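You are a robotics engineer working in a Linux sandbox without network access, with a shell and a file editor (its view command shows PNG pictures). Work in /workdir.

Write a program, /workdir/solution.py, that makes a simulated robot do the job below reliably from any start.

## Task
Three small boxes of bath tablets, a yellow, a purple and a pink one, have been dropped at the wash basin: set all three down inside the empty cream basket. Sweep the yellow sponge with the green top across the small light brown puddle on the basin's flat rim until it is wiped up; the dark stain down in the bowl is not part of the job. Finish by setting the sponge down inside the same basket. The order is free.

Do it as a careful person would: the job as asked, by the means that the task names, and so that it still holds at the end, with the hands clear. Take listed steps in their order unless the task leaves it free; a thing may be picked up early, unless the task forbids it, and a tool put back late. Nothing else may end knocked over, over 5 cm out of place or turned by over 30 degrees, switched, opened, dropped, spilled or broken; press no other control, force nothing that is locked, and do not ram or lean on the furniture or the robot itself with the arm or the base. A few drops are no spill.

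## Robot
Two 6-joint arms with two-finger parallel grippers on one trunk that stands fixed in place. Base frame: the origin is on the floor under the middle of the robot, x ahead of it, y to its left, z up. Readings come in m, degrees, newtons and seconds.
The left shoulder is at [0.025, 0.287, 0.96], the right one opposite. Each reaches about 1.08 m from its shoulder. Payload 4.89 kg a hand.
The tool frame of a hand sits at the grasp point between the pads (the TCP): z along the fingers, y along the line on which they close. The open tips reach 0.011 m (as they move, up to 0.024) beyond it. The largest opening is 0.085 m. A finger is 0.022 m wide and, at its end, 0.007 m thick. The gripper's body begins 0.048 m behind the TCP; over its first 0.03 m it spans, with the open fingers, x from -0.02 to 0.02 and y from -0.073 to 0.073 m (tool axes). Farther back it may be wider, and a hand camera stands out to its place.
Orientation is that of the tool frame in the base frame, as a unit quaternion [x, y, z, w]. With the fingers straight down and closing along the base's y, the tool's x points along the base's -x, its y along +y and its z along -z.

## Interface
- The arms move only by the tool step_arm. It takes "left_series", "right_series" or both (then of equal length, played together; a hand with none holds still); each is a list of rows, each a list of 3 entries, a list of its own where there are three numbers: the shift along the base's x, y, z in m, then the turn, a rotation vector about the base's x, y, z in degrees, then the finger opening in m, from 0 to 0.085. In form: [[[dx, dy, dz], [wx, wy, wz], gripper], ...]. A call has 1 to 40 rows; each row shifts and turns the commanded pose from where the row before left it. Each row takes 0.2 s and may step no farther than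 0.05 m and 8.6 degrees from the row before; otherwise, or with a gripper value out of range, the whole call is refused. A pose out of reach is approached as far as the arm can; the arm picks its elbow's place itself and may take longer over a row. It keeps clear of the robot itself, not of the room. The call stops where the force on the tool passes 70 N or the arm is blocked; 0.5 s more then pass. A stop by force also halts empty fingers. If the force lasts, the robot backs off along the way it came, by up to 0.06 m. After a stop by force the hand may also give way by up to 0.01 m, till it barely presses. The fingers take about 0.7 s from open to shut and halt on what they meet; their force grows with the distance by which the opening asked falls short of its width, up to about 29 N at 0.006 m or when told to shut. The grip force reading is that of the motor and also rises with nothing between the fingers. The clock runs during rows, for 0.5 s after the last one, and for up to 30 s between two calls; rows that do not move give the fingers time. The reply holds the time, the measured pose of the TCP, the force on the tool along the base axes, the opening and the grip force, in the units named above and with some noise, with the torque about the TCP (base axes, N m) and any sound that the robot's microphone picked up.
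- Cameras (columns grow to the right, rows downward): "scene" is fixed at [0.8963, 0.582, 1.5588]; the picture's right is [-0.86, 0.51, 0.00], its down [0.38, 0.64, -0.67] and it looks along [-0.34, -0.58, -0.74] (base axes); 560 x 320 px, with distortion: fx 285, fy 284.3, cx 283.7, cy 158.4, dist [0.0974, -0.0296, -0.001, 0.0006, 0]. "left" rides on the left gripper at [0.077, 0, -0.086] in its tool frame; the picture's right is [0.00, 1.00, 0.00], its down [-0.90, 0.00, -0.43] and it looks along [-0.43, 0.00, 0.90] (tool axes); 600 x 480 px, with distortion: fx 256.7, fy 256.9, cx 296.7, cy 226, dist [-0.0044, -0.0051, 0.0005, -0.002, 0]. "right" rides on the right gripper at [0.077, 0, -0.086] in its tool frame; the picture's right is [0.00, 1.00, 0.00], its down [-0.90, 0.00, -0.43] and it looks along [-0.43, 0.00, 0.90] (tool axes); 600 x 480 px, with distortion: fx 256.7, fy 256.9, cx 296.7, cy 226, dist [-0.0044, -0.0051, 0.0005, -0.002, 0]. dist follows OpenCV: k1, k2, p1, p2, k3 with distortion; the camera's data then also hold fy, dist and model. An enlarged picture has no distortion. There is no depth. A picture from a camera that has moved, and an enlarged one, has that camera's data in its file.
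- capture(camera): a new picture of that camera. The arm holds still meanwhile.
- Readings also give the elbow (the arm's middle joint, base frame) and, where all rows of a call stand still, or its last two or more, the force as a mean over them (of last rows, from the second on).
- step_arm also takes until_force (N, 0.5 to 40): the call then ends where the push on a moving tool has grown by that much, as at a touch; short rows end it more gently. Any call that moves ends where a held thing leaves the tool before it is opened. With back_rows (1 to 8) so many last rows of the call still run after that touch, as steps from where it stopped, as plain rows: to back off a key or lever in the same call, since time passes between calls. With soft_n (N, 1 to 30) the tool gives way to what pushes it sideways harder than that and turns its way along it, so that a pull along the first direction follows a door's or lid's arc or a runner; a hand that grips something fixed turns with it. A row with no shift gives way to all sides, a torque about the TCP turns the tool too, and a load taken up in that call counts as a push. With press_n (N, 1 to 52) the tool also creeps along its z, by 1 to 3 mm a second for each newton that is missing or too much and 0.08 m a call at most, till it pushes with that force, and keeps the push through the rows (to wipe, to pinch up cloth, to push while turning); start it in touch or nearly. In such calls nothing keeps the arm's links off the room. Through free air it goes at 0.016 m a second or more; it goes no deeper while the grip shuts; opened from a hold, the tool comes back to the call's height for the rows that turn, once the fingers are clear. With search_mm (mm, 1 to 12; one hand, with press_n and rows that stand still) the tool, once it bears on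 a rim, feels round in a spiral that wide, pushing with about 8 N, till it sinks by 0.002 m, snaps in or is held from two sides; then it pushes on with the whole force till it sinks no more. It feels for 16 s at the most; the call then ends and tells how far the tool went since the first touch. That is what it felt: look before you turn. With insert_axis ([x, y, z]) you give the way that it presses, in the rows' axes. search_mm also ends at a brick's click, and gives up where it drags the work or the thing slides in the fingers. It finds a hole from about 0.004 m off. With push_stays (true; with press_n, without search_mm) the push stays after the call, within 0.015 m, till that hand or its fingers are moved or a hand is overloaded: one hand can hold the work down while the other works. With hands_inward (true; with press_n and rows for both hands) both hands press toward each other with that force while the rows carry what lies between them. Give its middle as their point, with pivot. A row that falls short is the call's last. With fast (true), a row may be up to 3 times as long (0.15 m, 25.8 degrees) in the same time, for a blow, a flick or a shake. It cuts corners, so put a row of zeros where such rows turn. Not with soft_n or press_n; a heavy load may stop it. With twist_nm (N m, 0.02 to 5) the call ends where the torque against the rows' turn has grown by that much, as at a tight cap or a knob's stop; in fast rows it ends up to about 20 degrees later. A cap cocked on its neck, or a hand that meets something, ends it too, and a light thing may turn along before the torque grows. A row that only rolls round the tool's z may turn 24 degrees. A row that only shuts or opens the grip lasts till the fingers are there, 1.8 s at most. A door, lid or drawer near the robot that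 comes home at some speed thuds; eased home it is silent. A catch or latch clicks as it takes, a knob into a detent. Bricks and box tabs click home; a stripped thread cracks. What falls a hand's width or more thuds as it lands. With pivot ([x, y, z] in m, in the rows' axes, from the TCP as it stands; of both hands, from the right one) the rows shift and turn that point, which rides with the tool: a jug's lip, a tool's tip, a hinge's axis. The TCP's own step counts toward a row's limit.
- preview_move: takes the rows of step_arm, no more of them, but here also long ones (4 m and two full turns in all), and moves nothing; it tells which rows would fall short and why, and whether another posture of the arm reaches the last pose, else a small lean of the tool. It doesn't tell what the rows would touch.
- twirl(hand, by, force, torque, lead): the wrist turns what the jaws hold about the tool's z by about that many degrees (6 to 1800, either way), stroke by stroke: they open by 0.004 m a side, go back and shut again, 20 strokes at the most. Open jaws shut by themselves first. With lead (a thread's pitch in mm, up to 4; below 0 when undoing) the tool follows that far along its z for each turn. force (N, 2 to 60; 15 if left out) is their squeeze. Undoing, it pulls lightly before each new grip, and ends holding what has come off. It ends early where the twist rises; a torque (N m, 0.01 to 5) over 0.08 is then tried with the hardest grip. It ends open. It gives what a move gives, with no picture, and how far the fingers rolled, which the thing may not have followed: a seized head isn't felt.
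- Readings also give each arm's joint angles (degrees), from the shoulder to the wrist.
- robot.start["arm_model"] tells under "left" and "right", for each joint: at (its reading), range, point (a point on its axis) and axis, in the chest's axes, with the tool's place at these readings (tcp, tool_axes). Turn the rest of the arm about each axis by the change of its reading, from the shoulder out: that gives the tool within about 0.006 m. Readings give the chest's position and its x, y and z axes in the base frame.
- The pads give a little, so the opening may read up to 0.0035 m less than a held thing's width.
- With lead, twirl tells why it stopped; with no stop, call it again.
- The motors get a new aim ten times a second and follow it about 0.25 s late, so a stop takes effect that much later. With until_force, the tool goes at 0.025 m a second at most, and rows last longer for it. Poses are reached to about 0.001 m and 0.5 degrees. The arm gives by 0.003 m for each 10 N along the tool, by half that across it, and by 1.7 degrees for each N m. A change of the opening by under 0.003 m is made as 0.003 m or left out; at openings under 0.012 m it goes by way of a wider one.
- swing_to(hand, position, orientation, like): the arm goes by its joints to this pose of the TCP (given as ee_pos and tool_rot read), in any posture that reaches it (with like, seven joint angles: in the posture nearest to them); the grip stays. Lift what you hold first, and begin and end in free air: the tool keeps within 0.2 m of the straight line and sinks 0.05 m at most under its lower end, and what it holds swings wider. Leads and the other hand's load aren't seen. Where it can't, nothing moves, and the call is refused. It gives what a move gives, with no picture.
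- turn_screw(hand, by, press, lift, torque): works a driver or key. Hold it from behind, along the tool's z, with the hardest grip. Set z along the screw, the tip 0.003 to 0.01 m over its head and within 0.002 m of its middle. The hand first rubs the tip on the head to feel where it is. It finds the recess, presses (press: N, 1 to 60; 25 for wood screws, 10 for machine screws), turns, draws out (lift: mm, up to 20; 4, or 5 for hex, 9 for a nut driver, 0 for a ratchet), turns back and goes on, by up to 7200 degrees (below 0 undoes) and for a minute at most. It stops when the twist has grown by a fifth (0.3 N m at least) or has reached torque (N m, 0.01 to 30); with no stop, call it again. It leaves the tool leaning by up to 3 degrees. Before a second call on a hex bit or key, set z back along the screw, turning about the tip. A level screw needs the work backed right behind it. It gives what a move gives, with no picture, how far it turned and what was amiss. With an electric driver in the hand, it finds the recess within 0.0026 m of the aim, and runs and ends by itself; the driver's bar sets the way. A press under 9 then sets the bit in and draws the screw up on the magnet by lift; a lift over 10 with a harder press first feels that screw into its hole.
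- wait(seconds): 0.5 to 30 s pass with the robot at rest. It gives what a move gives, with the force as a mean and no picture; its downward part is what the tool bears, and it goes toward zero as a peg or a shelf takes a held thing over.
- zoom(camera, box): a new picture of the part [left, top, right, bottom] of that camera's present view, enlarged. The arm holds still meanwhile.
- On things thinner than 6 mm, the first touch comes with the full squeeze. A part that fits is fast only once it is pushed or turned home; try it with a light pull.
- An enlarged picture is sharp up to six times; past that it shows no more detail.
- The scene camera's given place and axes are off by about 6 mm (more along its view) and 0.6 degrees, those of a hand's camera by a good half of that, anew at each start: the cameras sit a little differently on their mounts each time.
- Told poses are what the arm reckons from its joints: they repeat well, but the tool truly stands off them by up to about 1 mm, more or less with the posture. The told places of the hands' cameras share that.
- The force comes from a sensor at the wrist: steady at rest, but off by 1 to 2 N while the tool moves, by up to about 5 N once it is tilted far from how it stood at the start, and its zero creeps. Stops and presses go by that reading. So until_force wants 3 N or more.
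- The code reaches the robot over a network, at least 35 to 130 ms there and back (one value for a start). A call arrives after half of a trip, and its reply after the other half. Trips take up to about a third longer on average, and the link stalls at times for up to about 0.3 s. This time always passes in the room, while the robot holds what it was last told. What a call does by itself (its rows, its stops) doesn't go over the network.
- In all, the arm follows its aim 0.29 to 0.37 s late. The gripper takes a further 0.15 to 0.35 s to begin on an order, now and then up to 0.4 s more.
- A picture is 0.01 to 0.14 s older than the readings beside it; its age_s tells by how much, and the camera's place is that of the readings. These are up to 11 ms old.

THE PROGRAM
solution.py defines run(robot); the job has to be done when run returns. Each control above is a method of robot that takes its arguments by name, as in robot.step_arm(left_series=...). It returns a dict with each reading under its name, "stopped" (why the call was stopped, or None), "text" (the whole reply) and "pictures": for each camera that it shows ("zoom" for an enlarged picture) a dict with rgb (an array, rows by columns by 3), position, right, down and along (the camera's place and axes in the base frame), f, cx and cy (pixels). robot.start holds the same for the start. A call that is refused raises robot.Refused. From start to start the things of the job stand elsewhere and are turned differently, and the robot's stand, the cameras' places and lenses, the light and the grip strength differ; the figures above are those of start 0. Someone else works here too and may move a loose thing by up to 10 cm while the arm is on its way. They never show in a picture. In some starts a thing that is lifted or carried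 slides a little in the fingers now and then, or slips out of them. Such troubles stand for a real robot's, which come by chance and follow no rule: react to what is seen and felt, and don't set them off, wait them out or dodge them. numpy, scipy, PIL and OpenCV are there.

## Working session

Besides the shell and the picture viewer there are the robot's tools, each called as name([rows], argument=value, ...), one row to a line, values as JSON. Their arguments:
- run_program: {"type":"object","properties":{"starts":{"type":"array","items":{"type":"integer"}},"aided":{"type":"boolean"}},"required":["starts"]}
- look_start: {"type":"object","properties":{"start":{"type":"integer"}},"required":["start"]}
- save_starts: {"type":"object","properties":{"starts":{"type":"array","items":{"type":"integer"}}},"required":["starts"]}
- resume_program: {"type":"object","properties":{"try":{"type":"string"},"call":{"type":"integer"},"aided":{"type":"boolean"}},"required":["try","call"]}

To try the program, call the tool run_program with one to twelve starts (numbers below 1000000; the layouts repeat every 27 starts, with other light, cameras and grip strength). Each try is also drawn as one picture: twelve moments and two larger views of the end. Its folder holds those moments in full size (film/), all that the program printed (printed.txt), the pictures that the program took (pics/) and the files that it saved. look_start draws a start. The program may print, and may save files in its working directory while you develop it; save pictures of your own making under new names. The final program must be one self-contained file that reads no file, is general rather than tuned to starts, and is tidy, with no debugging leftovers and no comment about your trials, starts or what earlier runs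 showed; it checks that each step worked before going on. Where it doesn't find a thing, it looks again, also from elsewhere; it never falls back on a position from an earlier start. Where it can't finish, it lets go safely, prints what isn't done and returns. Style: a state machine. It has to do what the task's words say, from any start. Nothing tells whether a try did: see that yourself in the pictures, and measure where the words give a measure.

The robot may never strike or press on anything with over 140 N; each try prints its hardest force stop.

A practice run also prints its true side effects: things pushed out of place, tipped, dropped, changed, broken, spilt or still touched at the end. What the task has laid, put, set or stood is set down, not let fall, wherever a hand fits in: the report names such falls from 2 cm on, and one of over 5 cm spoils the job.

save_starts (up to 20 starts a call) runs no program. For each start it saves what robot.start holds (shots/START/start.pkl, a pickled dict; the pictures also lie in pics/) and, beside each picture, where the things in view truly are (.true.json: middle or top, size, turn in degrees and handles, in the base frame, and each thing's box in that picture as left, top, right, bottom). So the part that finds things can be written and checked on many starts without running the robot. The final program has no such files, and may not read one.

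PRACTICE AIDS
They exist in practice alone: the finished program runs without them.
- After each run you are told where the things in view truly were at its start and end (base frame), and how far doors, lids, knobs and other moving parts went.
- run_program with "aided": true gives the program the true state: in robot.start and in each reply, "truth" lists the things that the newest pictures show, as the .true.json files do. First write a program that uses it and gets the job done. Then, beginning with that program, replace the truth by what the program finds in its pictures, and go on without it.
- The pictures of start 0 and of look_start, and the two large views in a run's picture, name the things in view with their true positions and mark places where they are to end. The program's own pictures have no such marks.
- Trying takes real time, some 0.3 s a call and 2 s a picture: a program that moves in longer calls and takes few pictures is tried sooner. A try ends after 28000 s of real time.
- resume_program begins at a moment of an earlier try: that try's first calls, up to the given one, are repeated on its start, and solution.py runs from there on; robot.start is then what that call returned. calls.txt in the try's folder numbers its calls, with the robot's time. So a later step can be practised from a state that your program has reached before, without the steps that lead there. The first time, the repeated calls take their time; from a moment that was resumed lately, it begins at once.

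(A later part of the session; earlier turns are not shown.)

View /workdir/dev/m1.png

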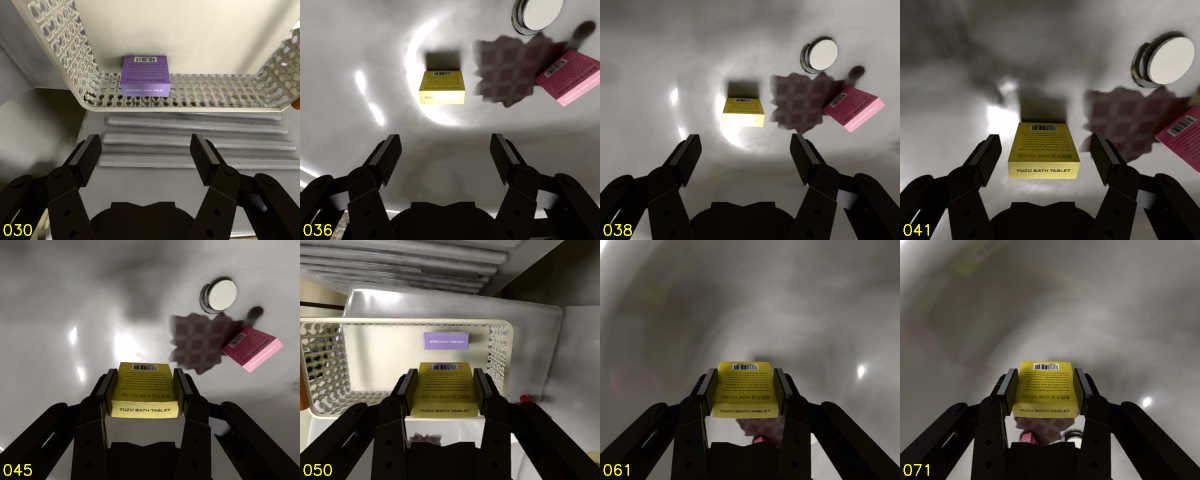

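```bash
cd /workdir && wc -l src/*.py && cat build.sh && cat src/p1.py
```

```text
   76 src/debug.py
  252 src/p1.py
  431 src/p2.py
  407 src/p3.py
  399 src/p4.py
 1565 total
#!/bin/bash
# build.sh dev [drop] | final
cd /workdir
if [ "$1" = final ]; then cat src/p[0-9].py | grep -v 'DEBUG' > solution.py; else cat src/p[0-9].py src/debug.py | sed "s/^_DROP=0/_DROP=${2:-0}/" > solution.py; fi
python -c "import ast;ast.parse(open('solution.py').read())" && wc -l solution.py
"""Tidy the wash basin: three boxes into the basket, wipe up the puddle, sponge into the basket.

Everything loose is found in the hand cameras' pictures.  Only the left arm reaches the basket
and only the right arm reaches the puddle, so a thing that has to change hands is set down on
the clean part of the bowl's floor and taken up again.  Lengths are in metres.
"""
import contextlib
import enum
import itertools

import cv2
import numpy as np
from scipy.ndimage import map_coordinates
from scipy.spatial.transform import Rotation

HANDS = ("left", "right")
BOXES = ("yellow box", "purple box", "pink box")
SPONGE = "sponge"
THINGS = BOXES + (SPONGE,)
SIZE = {**dict.fromkeys(BOXES, np.array([0.022, 0.06, 0.06])), SPONGE: np.array([0.094, 0.064, 0.032])}
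MAX_OPENING = 0.085


# ------------------------------------------------------------------ geometry

CORNERS = np.array(list(itertools.product((-0.5, 0.5), repeat=3)))
EDGES = np.array([(a, a | bit) for a in range(8) for bit in (1, 2, 4) if not a & bit])


def make_pose(position, axes=np.eye(3)):
    """4 x 4 poses from positions and rotation matrices, one or many of either."""
    position, axes = np.asarray(position, float), np.asarray(axes, float)
    pose = np.zeros(np.broadcast_shapes(position.shape[:-1], axes.shape[:-2]) + (4, 4))
    pose[..., :3, :3], pose[..., :3, 3], pose[..., 3, 3] = axes, position, 1.0
    return pose


def turn(axis, degrees):
    """Rotation matrices about the x, y or z axis."""
    vectors = np.asarray(degrees, float)[..., None] * np.eye(3)["xyz".index(axis)]
    matrices = Rotation.from_rotvec(vectors.reshape(-1, 3), degrees=True).as_matrix()
    return matrices.reshape(vectors.shape + (3,))


def turned(axis, degrees):
    return make_pose(np.zeros(3), turn(axis, degrees))


def raised(pose, height):
    return make_pose(np.asarray(height, float)[..., None] * [0, 0, 1]) @ pose


def transform(pose, points):
    return points @ np.swapaxes(pose[..., :3, :3], -1, -2) + pose[..., None, :3, 3]


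def grid(*ranges):
    return np.array(list(itertools.product(*ranges)), float)


def stack_xyz(x, y, z):
    return np.stack(np.broadcast_arrays(x, y, z), -1)


def angle_between(a, b):
    return np.degrees(Rotation.from_matrix(a[:3, :3].T @ b[:3, :3]).magnitude())


class Block:
    """A cuboid with its pose and size."""

    def __init__(self, pose, size):
        self.pose, self.size = pose, np.asarray(size, float)
        self.centre = pose[:3, 3]

    def corners(self):
        return transform(self.pose, CORNERS * self.size)

    def local(self, points):
        return (points - self.centre) @ self.pose[:3, :3]

    def gap(self, points):
        """Signed distance of points from the block."""
        x, y, z = np.moveaxis(np.abs(self.local(points)) - self.size / 2, -1, 0)
        outside = np.sqrt(np.maximum(x, 0) ** 2 + np.maximum(y, 0) ** 2 + np.maximum(z, 0) ** 2)
        return outside + np.minimum(np.maximum(np.maximum(x, y), z), 0)

    def faces(self):
        """The outward normal and the corners of each face."""
        return [(sign * self.pose[:3, axis], self.corners()[sign * CORNERS[:, axis] > 0])
                for axis in range(3) for sign in (1, -1)]

    def differs_by(self, other):
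        """How far a corner of this block lies from the nearest corner of the other, at most."""
        return np.linalg.norm(self.corners()[:, None] - other.corners(), axis=-1).min(1).max()

    def relabelled(self):
        """The same block in each of its four frames whose z points up."""
        up = np.argmax(np.abs(self.pose[2, :3]))
        z = self.pose[:3, up] * np.sign(self.pose[2, up])
        frames = []
        for across, sign in itertools.product({0, 1, 2} - {up}, (1, -1)):
            y = self.pose[:3, across] * sign
            axes = np.column_stack([np.cross(y, z), y, z])
            frames.append(Block(make_pose(self.centre, axes), self.size[[3 - up - across, across, up]]))
        return frames


def block_between(frame, x0, x1, y0, y1, z0, z1):
    middle = make_pose([(x0 + x1) / 2, (y0 + y1) / 2, (z0 + z1) / 2])
    return Block(frame @ middle, [x1 - x0, y1 - y0, z1 - z0])


def surface_points(corners, spacing=0.01):
    """Points on the faces of a body with eight corners, ordered like CORNERS."""
    counts = [int(np.ceil(np.linalg.norm(corners[bit] - corners[0]) / spacing)) + 1 for bit in (4, 2, 1)]
    shares = grid(*(np.linspace(0, 1, max(count, 2)) for count in counts))
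    shares = shares[((shares == 0) | (shares == 1)).any(1)]
    return np.where(CORNERS > 0, shares[:, None], 1 - shares[:, None]).prod(2) @ corners


def fingertip(opening):
    """How far the fingertips reach beyond the TCP."""
    return np.interp(opening, [0.03, 0.045, 0.06, 0.068, 0.085], [0.024, 0.022, 0.019, 0.0175, 0.011])


def gripper_parts(opening):
    """Eight-cornered pieces of the fingers, the body and (last) the camera, in the tool frame."""
    pad, tip = opening / 2, fingertip(opening)
    # Each part is lofted through rectangles: x from, x to, y from, y to, z.
    finger = [(-0.011, 0.011, pad, pad + 0.0075, tip),
              (-0.011, 0.011, pad, pad + 0.0125, tip - 0.016),
              (-0.012, 0.012, pad, pad + 0.014, tip - 0.038),
              (-0.016, 0.016, pad, pad + 0.032, tip - 0.045),
              (-0.019, 0.019, 0.012 + pad / 4, 0.07, -0.073),
              (-0.019, 0.019, 0.012, 0.066, -0.095)]
    mirrored = [(x0, x1, -y1, -y0, z) for x0, x1, y0, y1, z in finger]
    body = [(-0.02, 0.02, -0.02, 0.02, -0.048), (-0.032, 0.032, -0.036, 0.036, -0.082)]
    back = [(-0.053, 0.036, -0.034, 0.034, -0.084), (-0.053, 0.036, -0.034, 0.034, -0.12)]
    camera = [(0.065, 0.098, -0.017, 0.017, -0.083), (0.03, 0.098, -0.017, 0.017, -0.115)]
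    return [np.array([(r[i], r[2 + j], r[4]) for i in (0, 1) for j in (0, 1) for r in pair])
            for loft in (finger, mirrored, body, back, camera) for pair in zip(loft, loft[1:])]


def gripper_points(opening):
    return np.vstack([surface_points(part, 0.013) for part in gripper_parts(opening)])


# ------------------------------------------------------------------ the furniture

class Basin:
    """The shape of the wash basin and its surroundings, about the middle of the bowl."""

    RIM, FLOOR = 0.79, 0.643
    HALF_AXES, SQUARENESS = np.array([0.19, 0.29]), 2.4
    PROFILE = np.array([(0.0, 0.0), (0.69, 0.0), (0.755, 0.01), (0.825, 0.029), (0.88, 0.05),
                        (0.935, 0.088), (0.985, 0.134), (1.0, 0.147)])  # radius share, height
    FRONT = np.array([(0.0, -0.248), (0.1, -0.241), (0.2, -0.219), (0.3, -0.188), (0.5, -0.125)])  # |y|, x
    BACK, SIDE = 0.225, 0.49
    PLUG, OVERFLOW = np.array([0.093, -0.003, 0.657]), np.array([0.182, 0.081, 0.77])
    FITTINGS = [  # x from, x to, y from, y to, z from, z to
        (-0.365, 0.5, -0.9, -0.492, 0.0, 2.0),       # side wall
        (-0.24, -0.065, -0.5, -0.425, 0.76, 1.36),   # towel
        (-0.017, 0.06, -0.5, -0.4, 0.7, 0.875),      # cup
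        (0.06, 0.3, -0.5, -0.337, 0.7, 0.975),       # toothbrush and toothpaste
        (0.12, 0.3, -0.5, -0.267, 0.7, 0.975),       # toothbrush stand
        (0.185, 0.3, -0.292, -0.222, 0.7, 0.97),     # tap
        (0.135, 0.3, -0.105, -0.035, 0.85, 0.96),    # spout
        (0.2, 0.3, -0.105, -0.035, 0.7, 0.96),       # its foot
        (0.225, 0.5, -0.5, 0.9, 0.0, 1.08),          # back wall
        (0.21, 0.5, -0.5, 0.9, 1.08, 2.0),           # mirror cabinet
        (0.15, 0.5, 0.2, 0.6, 1.1, 2.0),             # its door, which may stand ajar
        (0.155, 0.235, 0.228, 0.328, 0.7, 0.86),     # soap
        (-0.385, 0.3, 0.523, 1.1, 0.0, 1.015),       # washing machine
        (-0.285, -0.065, 0.528, 1.1, 0.9, 1.08),     # tray on the washing machine
        (0.069, 0.117, -0.027, 0.021, 0.6, 0.659)]   # plug

    def __init__(self, middle):
        self.origin = np.array([middle[0], middle[1], 0.0])
        self.fittings = [block_between(make_pose(self.origin), *extent) for extent in self.FITTINGS]

    def radius(self, points):
        """Distance from the bowl's middle as a share of its outline, and metres per such share."""
        scaled = np.abs(points[..., :2] - self.origin[:2]) / self.HALF_AXES + 1e-6
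        share = (scaled ** self.SQUARENESS).sum(-1) ** (1 / self.SQUARENESS)
        slope = (scaled / share[..., None]) ** (self.SQUARENESS - 1) / self.HALF_AXES
        return share, 1 / np.hypot(slope[..., 0], slope[..., 1])

    def height(self, points):
        return self.FLOOR + np.interp(self.radius(points)[0], *self.PROFILE.T)

    def before_front(self, points):
        """How far points lie before the counter's front edge (below zero behind it)."""
        return np.interp(np.abs(points[..., 1] - self.origin[1]), *self.FRONT.T) - points[..., 0] + self.origin[0]

    def beyond_edge(self, points):
        """How far points lie outside the counter, seen from above (below zero inside)."""
        x, y = points[..., 0] - self.origin[0], np.abs(points[..., 1] - self.origin[1])
        return np.maximum(np.maximum(self.before_front(points), x - self.BACK), y - self.SIDE)

    def gap(self, points):
        """A lower bound of the distance of points from the counter and the bowl."""
        share, scale = self.radius(points)
        in_bowl = np.full(share.shape, np.inf)
        for (r0, h0), (r1, h1) in zip(self.PROFILE, self.PROFILE[1:]):
            slope = (h1 - h0) / (r1 - r0)
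            above = points[..., 2] - self.FLOOR - h0 - slope * (share - r0)
            in_bowl = np.minimum(in_bowl, above / np.hypot(1, slope / scale))
        return np.maximum(np.maximum(in_bowl, points[..., 2] - self.RIM), self.beyond_edge(points))

    @classmethod
    def landmarks(cls):
        """Groups of point pairs, the first of which looks lighter than the second."""
        y = np.linspace(-0.42, 0.42, 29)
        edge = stack_xyz(np.interp(np.abs(y), *cls.FRONT.T), y, cls.RIM - 0.003)
        angle = np.radians(np.linspace(105, 255, 26))
        circle = np.column_stack([np.cos(angle), np.sin(angle)])
        outline = cls.HALF_AXES * np.sign(circle) * np.abs(circle) ** (2 / cls.SQUARENESS)
        spokes = stack_xyz(*circle[::2].T, 0.0)
        lip = stack_xyz(*outline.T, cls.RIM - 0.003)
        outward = stack_xyz(*circle.T, 0.0)
        slot = cls.OVERFLOW + np.outer([-0.025, -0.025, -0.025, 0, 0, 0.025, 0.025, 0.025], [0, 1, 0])
        up, side = np.array([0.008, 0, 0.014]), np.array([0, 0.013, 0])
        return [(edge + [0.007, 0, 0], edge - [0.007, 0, 0]),
                (lip + 0.008 * outward, lip - 0.008 * outward),
                (cls.PLUG + 0.014 * spokes, cls.PLUG + 0.026 * spokes),
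                (slot + [up, -up, -side, up, -up, up, -up, side], slot)]


class Basket:
    """The basket, in a frame on the middle of its floor with x pointing away from the handle."""

    FLOOR, HEIGHT, WALL = 0.793, 0.067, 0.005
    HALF_LENGTH, HALF_WIDTH = 0.13, 0.064
    HANDLE = (-0.143, -0.131, -0.05, 0.05, 0.071, 0.083)

    def __init__(self, x, y, yaw):
        self.place = np.array([x, y, yaw])
        self.pose = make_pose([x, y, self.FLOOR], turn("z", yaw))
        a, b, w, h = self.HALF_LENGTH, self.HALF_WIDTH, self.WALL, self.HEIGHT
        sides = [(a, a + w, -b, b), (-a - w, -a, -b, b), (-a - w, a + w, b, b + w), (-a - w, a + w, -b - w, -b)]
        self.walls = [block_between(self.pose, *side, 0, h) for side in sides]
        self.walls.append(block_between(self.pose, *self.HANDLE))
        self.inside = block_between(self.pose, -a, a, -b, b, 0, h)

    def covers(self, points, margin=0.0):
        """Whether points lie within the walls, seen from above."""
        return (np.abs(self.inside.local(points)[..., :2]) < self.inside.size[:2] / 2 + margin).all(-1)

    def holds(self, block):
        low_enough = block.centre[2] < self.FLOOR + self.HEIGHT
        return low_enough and self.covers(block.corners(), 0.008).all()
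```

```bash
cd /workdir && cat src/p2.py
```

```text
# ------------------------------------------------------------------ seeing

def grown(mask, pixels):
    return cv2.dilate(mask.astype(np.uint8), np.ones((2 * pixels + 1,) * 2, np.uint8)) > 0


def blobs(mask, least):
    """Pixel lists of the mask's patches, the largest first."""
    mask = cv2.morphologyEx(mask.astype(np.uint8), cv2.MORPH_OPEN, np.ones((3, 3), np.uint8))
    _, labels, stats, _ = cv2.connectedComponentsWithStats(mask)
    areas = stats[1:, cv2.CC_STAT_AREA]
    return [np.argwhere(labels == i + 1)[:, ::-1] for i in np.argsort(-areas)[:6] if areas[i] >= least]


def crisp(mask, strength):
    """The patches of a mask round which the strength drops sharply; mirror images in the glaze are blurred."""
    _, labels = cv2.connectedComponents(mask.astype(np.uint8))
    drop = cv2.morphologyEx(strength, cv2.MORPH_GRADIENT, np.ones((7, 7), np.uint8)) - 0.25 * strength
    return (np.bincount(labels.ravel(), (drop * (mask & grown(~mask, 1))).ravel()) > 0)[labels]


class View:
    """A picture with its camera's data; `hidden` marks the pixels that the own gripper covers."""

    def __init__(self, picture):
        self.rgb = cv2.GaussianBlur(np.asarray(picture["rgb"], np.float32), (0, 0), 0.8)
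        self.position = np.array(picture["position"], float)
        self.axes = np.array([picture["right"], picture["down"], picture["along"]], float)
        self.focal = np.array([picture["f"], picture.get("fy", picture["f"])])
        self.middle = np.array([picture["cx"], picture["cy"]])
        self.lens = np.array(picture.get("dist", np.zeros(5)), float)
        self.hidden, self.pads = np.zeros((2,) + self.rgb.shape[:2], bool)
        self.colour = self.tinge = {}
        self.tcp = None

    def measure_mount(self, tool):
        """How clearly the wide open pads show, and the camera's place on the tool that their edges tell."""
        tip, pad = fingertip(MAX_OPENING), MAX_OPENING / 2
        edge = np.vstack([np.linspace((-0.01, pad, tip - 0.034), (-0.01, pad, tip - 0.001), 12),
                          np.linspace((-0.009, pad, tip), (0.009, pad, tip), 12)])
        dark, light = (np.vstack([side, side * [1, -1, 1]]) for side in (edge + [0, 7e-4, 0], edge - [0, 7e-4, 0]))
        shade = np.log(self.rgb.mean(2) + 25)

        def contrast(shifts):
            low, high = (self.project(transform(tool, side - shifts[:, None])).T[::-1] for side in (dark, light))
            return (map_coordinates(shade, high, order=1) - map_coordinates(shade, low, order=1)).mean(0)

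        shift, value = climb(contrast, grid(*[np.linspace(-0.012, 0.012, 17)] * 3), [0.001] * 3, 8)
        return value, (self.position - tool[:3, 3]) @ tool[:3, :3] + shift

    def mount_on(self, tool, place, opening):
        """Set the camera to its measured place on the tool, if there is one, and mark the gripper."""
        self.tcp = tool[:3, 3]
        if place is not None:
            self.position = self.tcp + tool[:3, :3] @ place
        for part in gripper_parts(opening)[:-2]:
            mask = self.outline(transform(tool, surface_points(part)), 6)
            self.hidden |= mask
            self.pads |= mask & (part[:, 2].max() > -0.01)

    def project(self, points):
        """Pixels of points; those behind or far beside the camera land far outside the picture."""
        x, y, z = np.moveaxis((points - self.position) @ self.axes.T, -1, 0)
        z = np.maximum(z, np.maximum(np.hypot(x, y) / 5, 1e-3))
        x, y = x / z, y / z
        r2 = np.minimum(x * x + y * y, 2.5)
        k1, k2, p1, p2, k3 = self.lens
        bend = 1 + r2 * (k1 + r2 * (k2 + r2 * k3))
        u = x * bend + 2 * p1 * x * y + p2 * (r2 + 2 * x * x)
        v = y * bend + p1 * (r2 + 2 * y * y) + 2 * p2 * x * y
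        return np.stack([u, v], -1) * self.focal + self.middle

    def on_level(self, pixels, height):
        """Where the rays through pixels meet a level plane."""
        matrix = np.array([[self.focal[0], 0, self.middle[0]], [0, self.focal[1], self.middle[1]], [0, 0, 1]])
        flat = cv2.undistortPoints(np.asarray(pixels, float).reshape(-1, 1, 2), matrix, self.lens)[:, 0]
        rays = np.column_stack([flat, np.ones(len(flat))]) @ self.axes
        return self.position + rays * ((height - self.position[2]) / np.minimum(rays[:, 2], -1e-3))[:, None]

    def outline(self, points, margin=0):
        """Mask of the convex hull of points, grown by a margin in pixels."""
        hull = cv2.convexHull(self.project(points).round().astype(np.int32))
        mask = cv2.fillConvexPoly(np.zeros(self.rgb.shape[:2], np.uint8), hull, 1)
        if margin:
            cv2.polylines(mask, [hull], True, 1, 2 * margin)
        return mask > 0

    def sample(self, image, points):
        """Values of an image at points, and whether each point is in sight."""
        u, v = np.moveaxis(self.project(points).round().astype(int), -1, 0)
        rows, columns = self.hidden.shape
        row, column = np.clip(v, 0, rows - 1), np.clip(u, 0, columns - 1)
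        return image[row, column], (row == v) & (column == u) & ~self.hidden[row, column]

    def measure_cast(self, basin):
        """How many spots of the grey basin the view shows, and the tint that the camera gives them."""
        spots = grid(np.arange(-0.24, 0.22, 0.01), np.arange(-0.48, 0.49, 0.01), [0]) + basin.origin
        spots = spots[basin.beyond_edge(spots) < 0]
        spots[:, 2] = basin.height(spots)
        rgb, seen = self.sample(self.rgb + 1, spots)
        rgb = np.vstack([rgb[seen], np.ones(3)])
        return len(rgb), np.median(rgb / rgb.mean(1, keepdims=True), 0)

    def sort_colours(self, cast):
        """Take the camera's tint out of the picture and sort its pixels into the job's colours."""
        balanced = self.rgb / (cast * np.median(self.rgb[~self.hidden].mean(1)))
        hue, vivid, light = cv2.split(cv2.cvtColor(balanced.astype(np.float32), cv2.COLOR_RGB2HSV))
        self.hidden &= grown(light < 0.3, 2) | ((vivid < 0.2) & (self.pads | (light < 0.7)))

        def tone(first, last, saturation, value):
            return ((hue - first) % 360 < last - first) & (vivid > saturation) & (light > value) & ~self.hidden

        yellow = tone(46, 64, np.interp(light, [0.3, 0.5, 0.8, 1.2, 1.6], [0.85, 0.68, 0.55, 0.42, 0.33]), 0.3)
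        yellow &= vivid * light > np.interp(hue, [50, 53], [0.75, 0.2])  # dirt is dimmer and browner
        purple = tone(245, 290, np.interp(light, [0.5, 0.8, 1.3], [0.42, 0.3, 0.19]), 0.25)
        pink = tone(318, 352, np.interp(light, [0.4, 0.8, 1.2], [0.45, 0.28, 0.17]), 0.4) & (vivid < 0.85)
        pink |= tone(352, 362, 0.25, 0.7) & (vivid < 0.6)  # the cream basket makes it warmer
        yellow, purple, pink = (crisp(mask, vivid * light) for mask in (yellow, purple, pink))
        green = tone(95, 170, 0.45, 0.1)
        shade = np.log(light + 0.1)
        rough = cv2.GaussianBlur(np.abs(shade - cv2.GaussianBlur(shade, (0, 0), 3)), (0, 0), 4) > 0.045
        self.colour = {"yellow box": yellow, "purple box": purple, "pink box": pink,
                       SPONGE: green | yellow | tone(64, 95, 0.5, 0.2), "green": green,
                       "handle": tone(12, 36, 0.5, 0.3), "cream": tone(30, 70, 0.05, np.where(rough, 0.4, 0.95)),
                       "puddle": tone(28, 52, 0.17, 0.45) & ~yellow, "stain": (light < 0.55) & ~self.hidden}
        # A pale or dim shade may be the thing itself or its mirror image in the glaze.
        self.tinge = {"yellow box": tone(46, 64, 0.25, 0.15), "purple box": tone(235, 300, 0.09, 0.15),
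                      "pink box": tone(312, 368, 0.11, 0.25), SPONGE: tone(44, 170, 0.4, 0.05), "cream": light > 1.5}
        if DEBUG: self.hsv = hue, vivid, light

    def hide(self, block):
        """Take a held block out of the picture."""
        self.hidden |= self.outline(block.corners(), 6)
        self.colour = {name: mask & ~self.hidden for name, mask in self.colour.items()}


class Silhouette:
    """Compares the outlines of posed blocks with a patch of colour round some points of a view."""

    def __init__(self, view, patch, unknown, around, cells=80):
        self.view = view
        pixels = view.project(around)
        self.low = np.clip(pixels.min(0), 0, patch.shape[::-1]).astype(int)
        high = np.clip(pixels.max(0), 0, patch.shape[::-1]).astype(int)
        if (high - self.low < 8).any():
            self.low, high, patch, unknown = np.zeros(2, int), (8, 8), np.zeros_like(patch), np.ones_like(patch)
        window = np.s_[self.low[1]:high[1], self.low[0]:high[0]]
        self.cell = (high - self.low) / cells
        gap = int(self.cell.max() * cells / 60) * 2 + 3
        inside = cv2.morphologyEx(patch[window].astype(np.uint8), cv2.MORPH_CLOSE, np.ones((gap, gap), np.uint8)) > 0
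        layers = np.dstack([inside, ~inside & ~unknown[window]]).astype(np.float32)
        layers = cv2.resize(layers, (cells, cells), interpolation=cv2.INTER_AREA) * self.cell.prod()
        self.sums = np.pad(layers.cumsum(1), ((0, 0), (1, 1), (0, 0)), "edge")
        self.sums[:, 0] = 0
        self.area = layers[..., 0].sum()

    def overlap(self, corners):
        """For each set of corners: the pixels within its outline that are, and are not, the patch's."""
        cells = len(self.sums)
        at = ((self.view.project(corners) + 0.5 - self.low) / self.cell).astype(np.float32)
        a, b, rows = at[:, EDGES[:, 0], None], at[:, EDGES[:, 1], None], np.arange(cells)
        along = (rows.astype(np.float32) + 0.5 - a[..., 1]) / (b[..., 1] - a[..., 1] + 1e-4)
        crossing, crosses = a[..., 0] + along * (b[..., 0] - a[..., 0]), (along >= 0) & (along <= 1)
        left = np.where(crosses, crossing, cells).min(1)
        right = np.maximum(np.where(crosses, crossing, 0).max(1), left)
        whole, part = np.divmod(np.clip([left, right], 0, cells), 1)
        whole, part = whole.astype(int), part[..., None]
        sums = self.sums[rows, whole] * (1 - part) + self.sums[rows, whole + 1] * part
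        return (sums[1] - sums[0]).sum(1).T

    def likeness(self, corners):
        """Intersection over union of each outline and the patch."""
        hits, misses = self.overlap(corners)
        return hits / (self.area + misses + 20)

    def shows(self, block):
        """The share of a block's outline on which the picture has something to say."""
        whole = cv2.contourArea(cv2.convexHull(self.view.project(block.corners()).astype(np.float32)))
        return self.overlap(block.corners()[None]).sum() / (whole + 1)

    def adjust(self, block, spread, rounds, cost=lambda corners: 0.0):
        """Shift and turn a block in its own frame to fit the patch, no farther than needed."""
        def poses(rows):
            return block.pose @ make_pose(rows[:, :3], Rotation.from_rotvec(rows[:, 3:], degrees=True).as_matrix())

        def score(rows):
            corners = transform(poses(rows), CORNERS * block.size)
            moved = np.linalg.norm(rows / np.maximum(spread, 1e-6), axis=1)
            return self.likeness(corners) - 0.015 * moved - cost(corners)

        starts = np.vstack([np.zeros(6), np.random.default_rng(1).normal(size=(300, 6)) * 1.5 * np.array(spread)])
        row, value = climb(score, starts, spread, rounds)
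        return Block(poses(row[None])[0], block.size), value


def climb(score, starts, spread, rounds=12, count=120):
    """Maximise a score of parameter rows by sampling ever more closely round the best rows."""
    random = np.random.default_rng(0)
    rows, values = starts, score(starts)
    for scale in np.geomspace(1, 0.06, rounds):
        best = np.argsort(-values)[:12]
        rows, values = rows[best], values[best]
        a, b, c = rows[random.integers(len(rows), size=(3, count))]
        samples = a + 0.5 * random.random((count, 1)) * (b - c) + scale * random.normal(size=a.shape) * spread
        rows, values = np.vstack([rows, samples]), np.concatenate([values, score(samples)])
    return rows[np.argmax(values)], values.max()


def find_basin(views, near=None):
    """Slide the basin's landmarks over the pictures till their contrasts fit.  None if they don't."""
    brightness = [np.log(view.rgb.mean(2) + 10) for view in views]

    def contrasts(middles):
        origins = stack_xyz(*middles.T, 0.0)[:, None]
        groups = []
        for light, dark in Basin.landmarks():
            total, count = 0.0, len(light) / 2
            for view, image in zip(views, brightness):
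                (high, seen), (low, seen_too) = view.sample(image, origins + light), view.sample(image, origins + dark)
                total = total + (np.tanh((high - low) / 0.3) * (seen & seen_too)).sum(1)
                count = count + (seen & seen_too).sum(1)
            groups.append(total / count)
        return np.array(groups)

    places = grid(np.arange(0.6, 0.95, 0.006), np.arange(-0.3, 0.25, 0.006))
    if near:
        places = places[np.linalg.norm(places - near.origin[:2], axis=1) < 0.04]
    middle, value = climb(lambda middles: contrasts(middles).sum(0), places, [0.004, 0.004], 6)
    if DEBUG: DEBUG("basin", "", middle, value, views)
    return Basin(middle) if value > 1.2 else None
DEBUG=None


class World:
    """What is known of the room, and the ways to learn it from views."""

    def __init__(self, basin):
        self.basin, self.basket, self.things = basin, None, {}
        self.stain = np.empty((0, 3))

    def obstacles(self, but):
        loose = [block for name, block in self.things.items() if name != but]
        return self.basin.fittings + (self.basket.walls if self.basket else []) + loose

    def in_basket(self, name):
        return name in self.things and self.basket is not None and self.basket.holds(self.things[name])

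    def support(self, points):
        height = self.basin.height(points)
        height = np.where(height < Basin.FLOOR + 0.008, Basin.FLOOR, height)  # the floor's rounded edge tilts nothing
        return np.where(self.basket.covers(points), Basket.FLOOR, height) if self.basket else height

    def resting(self, places, size):
        """Poses of a block that stands at these rows of x, y and yaw on whatever is there."""
        poses = make_pose(stack_xyz(places[:, 0], places[:, 1], 0.0), turn("z", places[:, 2]))
        feet = self.support(transform(poses, CORNERS[::2] * size))
        slope = feet @ CORNERS[::2, :2] / size[:2]
        tilt = Rotation.from_rotvec(np.arctan(stack_xyz(slope[:, 1], -slope[:, 0], 0.0))).as_matrix()
        poses[:, :3, :3] = poses[:, :3, :3] @ tilt
        poses[:, 2, 3] = feet.mean(1) + size[2] / 2 / tilt[:, 2, 2]
        return poses

    def others_yellow(self, name, view):
        """Sponge and yellow box share a colour: the pixels of it that are not the named thing's."""
        other = self.things.get({SPONGE: "yellow box", "yellow box": SPONGE}.get(name))
        theirs = view.outline(other.corners(), 4) if other else np.zeros_like(view.hidden)
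        if name == "yellow box":
            theirs |= grown(view.colour["green"], 8)
        return theirs & view.colour["yellow box"]

    def silhouette(self, view, name, centre, expected):
        """A thing's colour round a place; what might hide it or mirror in it counts neither way."""
        patch, unknown = view.colour[name] & ~self.others_yellow(name, view), view.hidden | view.tinge[name]
        for other in set(THINGS) - {name}:
            unknown |= grown(view.colour[other], 2) & ~patch
            if other in self.things and self.things[other].gap(view.position) < np.linalg.norm(centre - view.position):
                unknown |= view.outline(self.things[other].corners())
        if self.basket and self.basket.covers(centre) and centre[2] < Basket.FLOOR + Basket.HEIGHT:
            for wall in self.basket.walls:
                if wall.gap(np.linspace(view.position, centre, 200)).min() < 0.02:
                    unknown |= view.outline(wall.corners(), 2)
        for normal, corners in expected.faces() if expected else ():
            sight = view.position - corners.mean(0)
            if 0 < normal @ sight < 0.45 * np.linalg.norm(sight):  # seen at a grazing angle
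                unknown |= view.outline(corners)
        for pixels in blobs(patch, 25):  # labels and print lie within the patch's hull
            unknown |= cv2.fillConvexPoly(np.zeros(patch.shape, np.uint8), cv2.convexHull(pixels), 1) > 0
        return Silhouette(view, patch, unknown, centre + CORNERS * 1.5 * SIZE[name].max())

    def guesses(self, name, view):
        """Rough places of a thing: where it was, and where the rays through its patches meet the basin."""
        places = [self.things[name].centre] if name in self.things else []
        levels = np.arange(Basin.RIM + 0.03, Basin.FLOOR, -0.004)
        for pixels in blobs(view.colour[name] & ~self.others_yellow(name, view), 25):
            ray = view.on_level(np.tile(pixels.mean(0), (len(levels), 1)), levels)
            place = ray[np.argmax(ray[:, 2] < self.support(ray) + 0.025)]
            large = len(pixels) * (np.linalg.norm(place - view.position) / view.focal[0]) ** 2 > 2e-4
            fresh = all(np.linalg.norm(place - other) > 0.025 for other in places)
            strayed = self.in_basket(name) and not self.basket.covers(place)
            if large and fresh and not strayed and self.basin.beyond_edge(place) < 0.01:
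                places.append(place)
        return places[:4]

    def fit_thing(self, name, view, guess):
        """The block that explains a thing's colour near a guess best, and how well."""
        known = self.things.get(name)
        silhouette = self.silhouette(view, name, guess, known)
        if silhouette.area < 60:
            return None, 0.0

        def worth(block, likeness):
            """Lessen a fit's likeness if it is half hidden, far from what was known, or in an odd pose."""
            change = min(block.differs_by(known), 0.03) if known else 0.0
            walls = self.basket.walls if self.basket else []
            odd = 0.2 * any(block.gap(surface_points(wall.corners(), 0.02)).min() < -0.007 for wall in walls)
            if name == SPONGE:
                no_green = (view.colour["green"] & view.outline(block.corners())).sum() < 20
                odd += 0.1 * (block.size[2] > block.size.min()) + (0.1 if "yellow box" in self.things else 1) * no_green
            return block, likeness - 0.5 * max(0.7 - silhouette.shows(block), 0) - 2 * change - odd

        def off_ground(corners):
            lowest = (corners[..., 2] - self.support(corners)).min(1)
            return 20 * np.maximum(-lowest - 0.002, 0) + 2 * np.maximum(lowest, 0)

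        steps = np.linspace(-0.02, 0.02, 5)
        starts = grid(guess[0] + steps, guess[1] + steps, np.arange(0, 180, 15))
        fits = []
        for height in np.unique(SIZE[name]):
            size = np.roll(SIZE[name], 2 - int(np.argmax(SIZE[name] == height)))
            place, value = climb(lambda rows: silhouette.likeness(transform(self.resting(rows, size), CORNERS * size)),
                                 starts, [0.006, 0.006, 9])
            fits.append(worth(Block(self.resting(place[None], size)[0], size), value))
        if known:
            fits.append((known, silhouette.likeness(known.corners()[None])[0]))
        if max(value for _, value in fits) < 0.75:  # it may lean on something, or lie on another thing
            for block, _ in list(fits):
                free, value = silhouette.adjust(block, [0.008, 0.008, 0.012, 12, 12, 12], 20, off_ground)
                fits.append(worth(free, value - 0.06))
        return max(fits, key=lambda fit: fit[1])

    def find_thing(self, name, view):
        """Update a thing's place from a view.  False if it doesn't show it."""
        known, needed = self.things.get(name), 0.55
        if known and self.silhouette(view, name, known.centre, known).shows(known) < 0.15:
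            needed = 0.8  # nothing speaks against its old place
        fits = [self.fit_thing(name, view, guess) for guess in self.guesses(name, view)]
        block, value = max(fits, key=lambda fit: fit[1], default=(None, 0.0))
        if DEBUG: DEBUG("thing", name, block, value, value > needed)
        if value > needed:
            self.things[name] = block
        return value > needed

    def find_held(self, name, view, expected):
        """The block between the fingers, sought near where it is expected; None if it isn't there."""
        silhouette = self.silhouette(view, name, expected.centre, expected)
        block, value = silhouette.adjust(expected, [0.005, 0.002, 0.005, 0, 5, 0], 14)
        if value < 0.75:
            block, value = silhouette.adjust(expected, [0.01, 0.002, 0.01, 0, 18, 0], 18)
        if DEBUG: DEBUG("held", name, block, value, value > 0.55)
        return block if value > 0.55 and block.gap(view.tcp) < 0.025 else None

    def fit_basket(self, view, start):
        """The basket near a start that explains the cream and the brown best; how well it and the start do."""
        model = Basket(0, 0, 0)
        body = model.inside.corners() + CORNERS * [0.016, 0.016, 0] - model.pose[:3, 3]
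        handle = model.walls[-1].corners() - model.pose[:3, 3]
        rows, columns = np.indices(view.hidden.shape)
        below = view.on_level(np.dstack([columns, rows]), Basin.RIM)
        unknown = view.hidden | view.colour["handle"] | (self.basin.before_front(below) > 0).reshape(rows.shape)
        for name in THINGS:
            unknown |= grown(view.colour[name], 2)
        near = Basket(*start).pose
        cream = Silhouette(view, view.colour["cream"] & ~unknown, unknown | view.tinge["cream"],
                           transform(near, body + CORNERS * [0.05, 0.05, 0]), 160)
        brown = Silhouette(view, view.colour["handle"], view.hidden, transform(near, handle + CORNERS * 0.04))
        weight = 0.15 * min(brown.shows(Basket(*start).walls[-1]), 1)

        def score(places):
            poses = make_pose(stack_xyz(places[:, 0], places[:, 1], Basket.FLOOR), turn("z", places[:, 2]))
            walls, rod = cream.likeness(transform(poses, body)), brown.likeness(transform(poses, handle))
            return (1 - weight) * walls + weight * rod

        place, value = climb(score, np.array([start], float), [0.006, 0.006, 2.5], count=80)
        if DEBUG: DEBUG("basket", "", Basket(*place), value, score(np.array([start], float))[0])
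        return Basket(*place), value, score(np.array([start], float))[0]

    def find_basket(self, view):
        """Update the basket's place from its brown handle and cream outline.  False if it isn't seen."""
        starts = [self.basket.place] if self.basket else []
        for pixels in blobs(view.colour["handle"], 60):
            rod = view.on_level(pixels, Basket.FLOOR + np.mean(Basket.HANDLE[4:]))[:, :2]
            middle, sides, angle = cv2.minAreaRect(rod.astype(np.float32))
            if 0.05 < max(sides) < 0.13 and min(sides) < 0.03:
                for yaw in angle + 90 * (sides[0] > sides[1]) + np.array([0, 180]):
                    starts.append([*(middle - np.mean(Basket.HANDLE[:2]) * turn("z", yaw)[:2, 0]), yaw])
        starts = [start for start in starts if self.basin.beyond_edge(np.array(start)) < 0]
        basket, value, _ = max((self.fit_basket(view, start) for start in starts), key=lambda fit: fit[1],
                               default=(None, 0, 0))
        if value < 0.7:
            return False
        for name in filter(self.in_basket, THINGS):  # what lies in the basket has moved with it
            shift = basket.pose @ np.linalg.inv(self.basket.pose)
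            if basket.inside.differs_by(self.basket.inside) > 0.008:
                self.things[name] = Block(shift @ self.things[name].pose, self.things[name].size)
        self.basket = basket
        return True

    def basket_stays(self, view):
        """Whether a close view shows the basket where it was last found."""
        basket, value, unmoved = self.fit_basket(view, self.basket.place)
        return unmoved > 0.7 and (unmoved > value - 0.03 or basket.inside.differs_by(self.basket.inside) < 0.012)

    def find_puddle(self, view):
        """The wet points of the flat rim and the points of it that the view shows, 2 mm apart."""
        x, y = np.meshgrid(np.arange(-0.25, 0.2, 0.002), np.arange(-0.45, 0.45, 0.002), indexing="ij")
        points = stack_xyz(x, y, Basin.RIM) + self.basin.origin
        covered = view.outline(self.basket.inside.corners(), 10)
        for block in self.things.values():
            covered |= view.outline(block.corners(), 5)
        wet, seen = view.sample(view.colour["puddle"], points)
        seen &= ~view.sample(covered, points)[0]
        seen &= (self.basin.radius(points)[0] > 1) & (self.basin.beyond_edge(points) < -0.006)
        patches = blobs(wet & seen, 10)
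        return [points[cells[:, 1], cells[:, 0]] for cells in patches], points[seen]

    def find_stain(self, view):
        points = grid(np.arange(-0.14, 0.14, 0.008), np.arange(-0.21, 0.21, 0.008), [Basin.FLOOR]) + self.basin.origin
        dark, seen = view.sample(view.colour["stain"], points)
        self.stain = points[dark & seen & (self.basin.height(points) < Basin.FLOOR + 0.01)]
```

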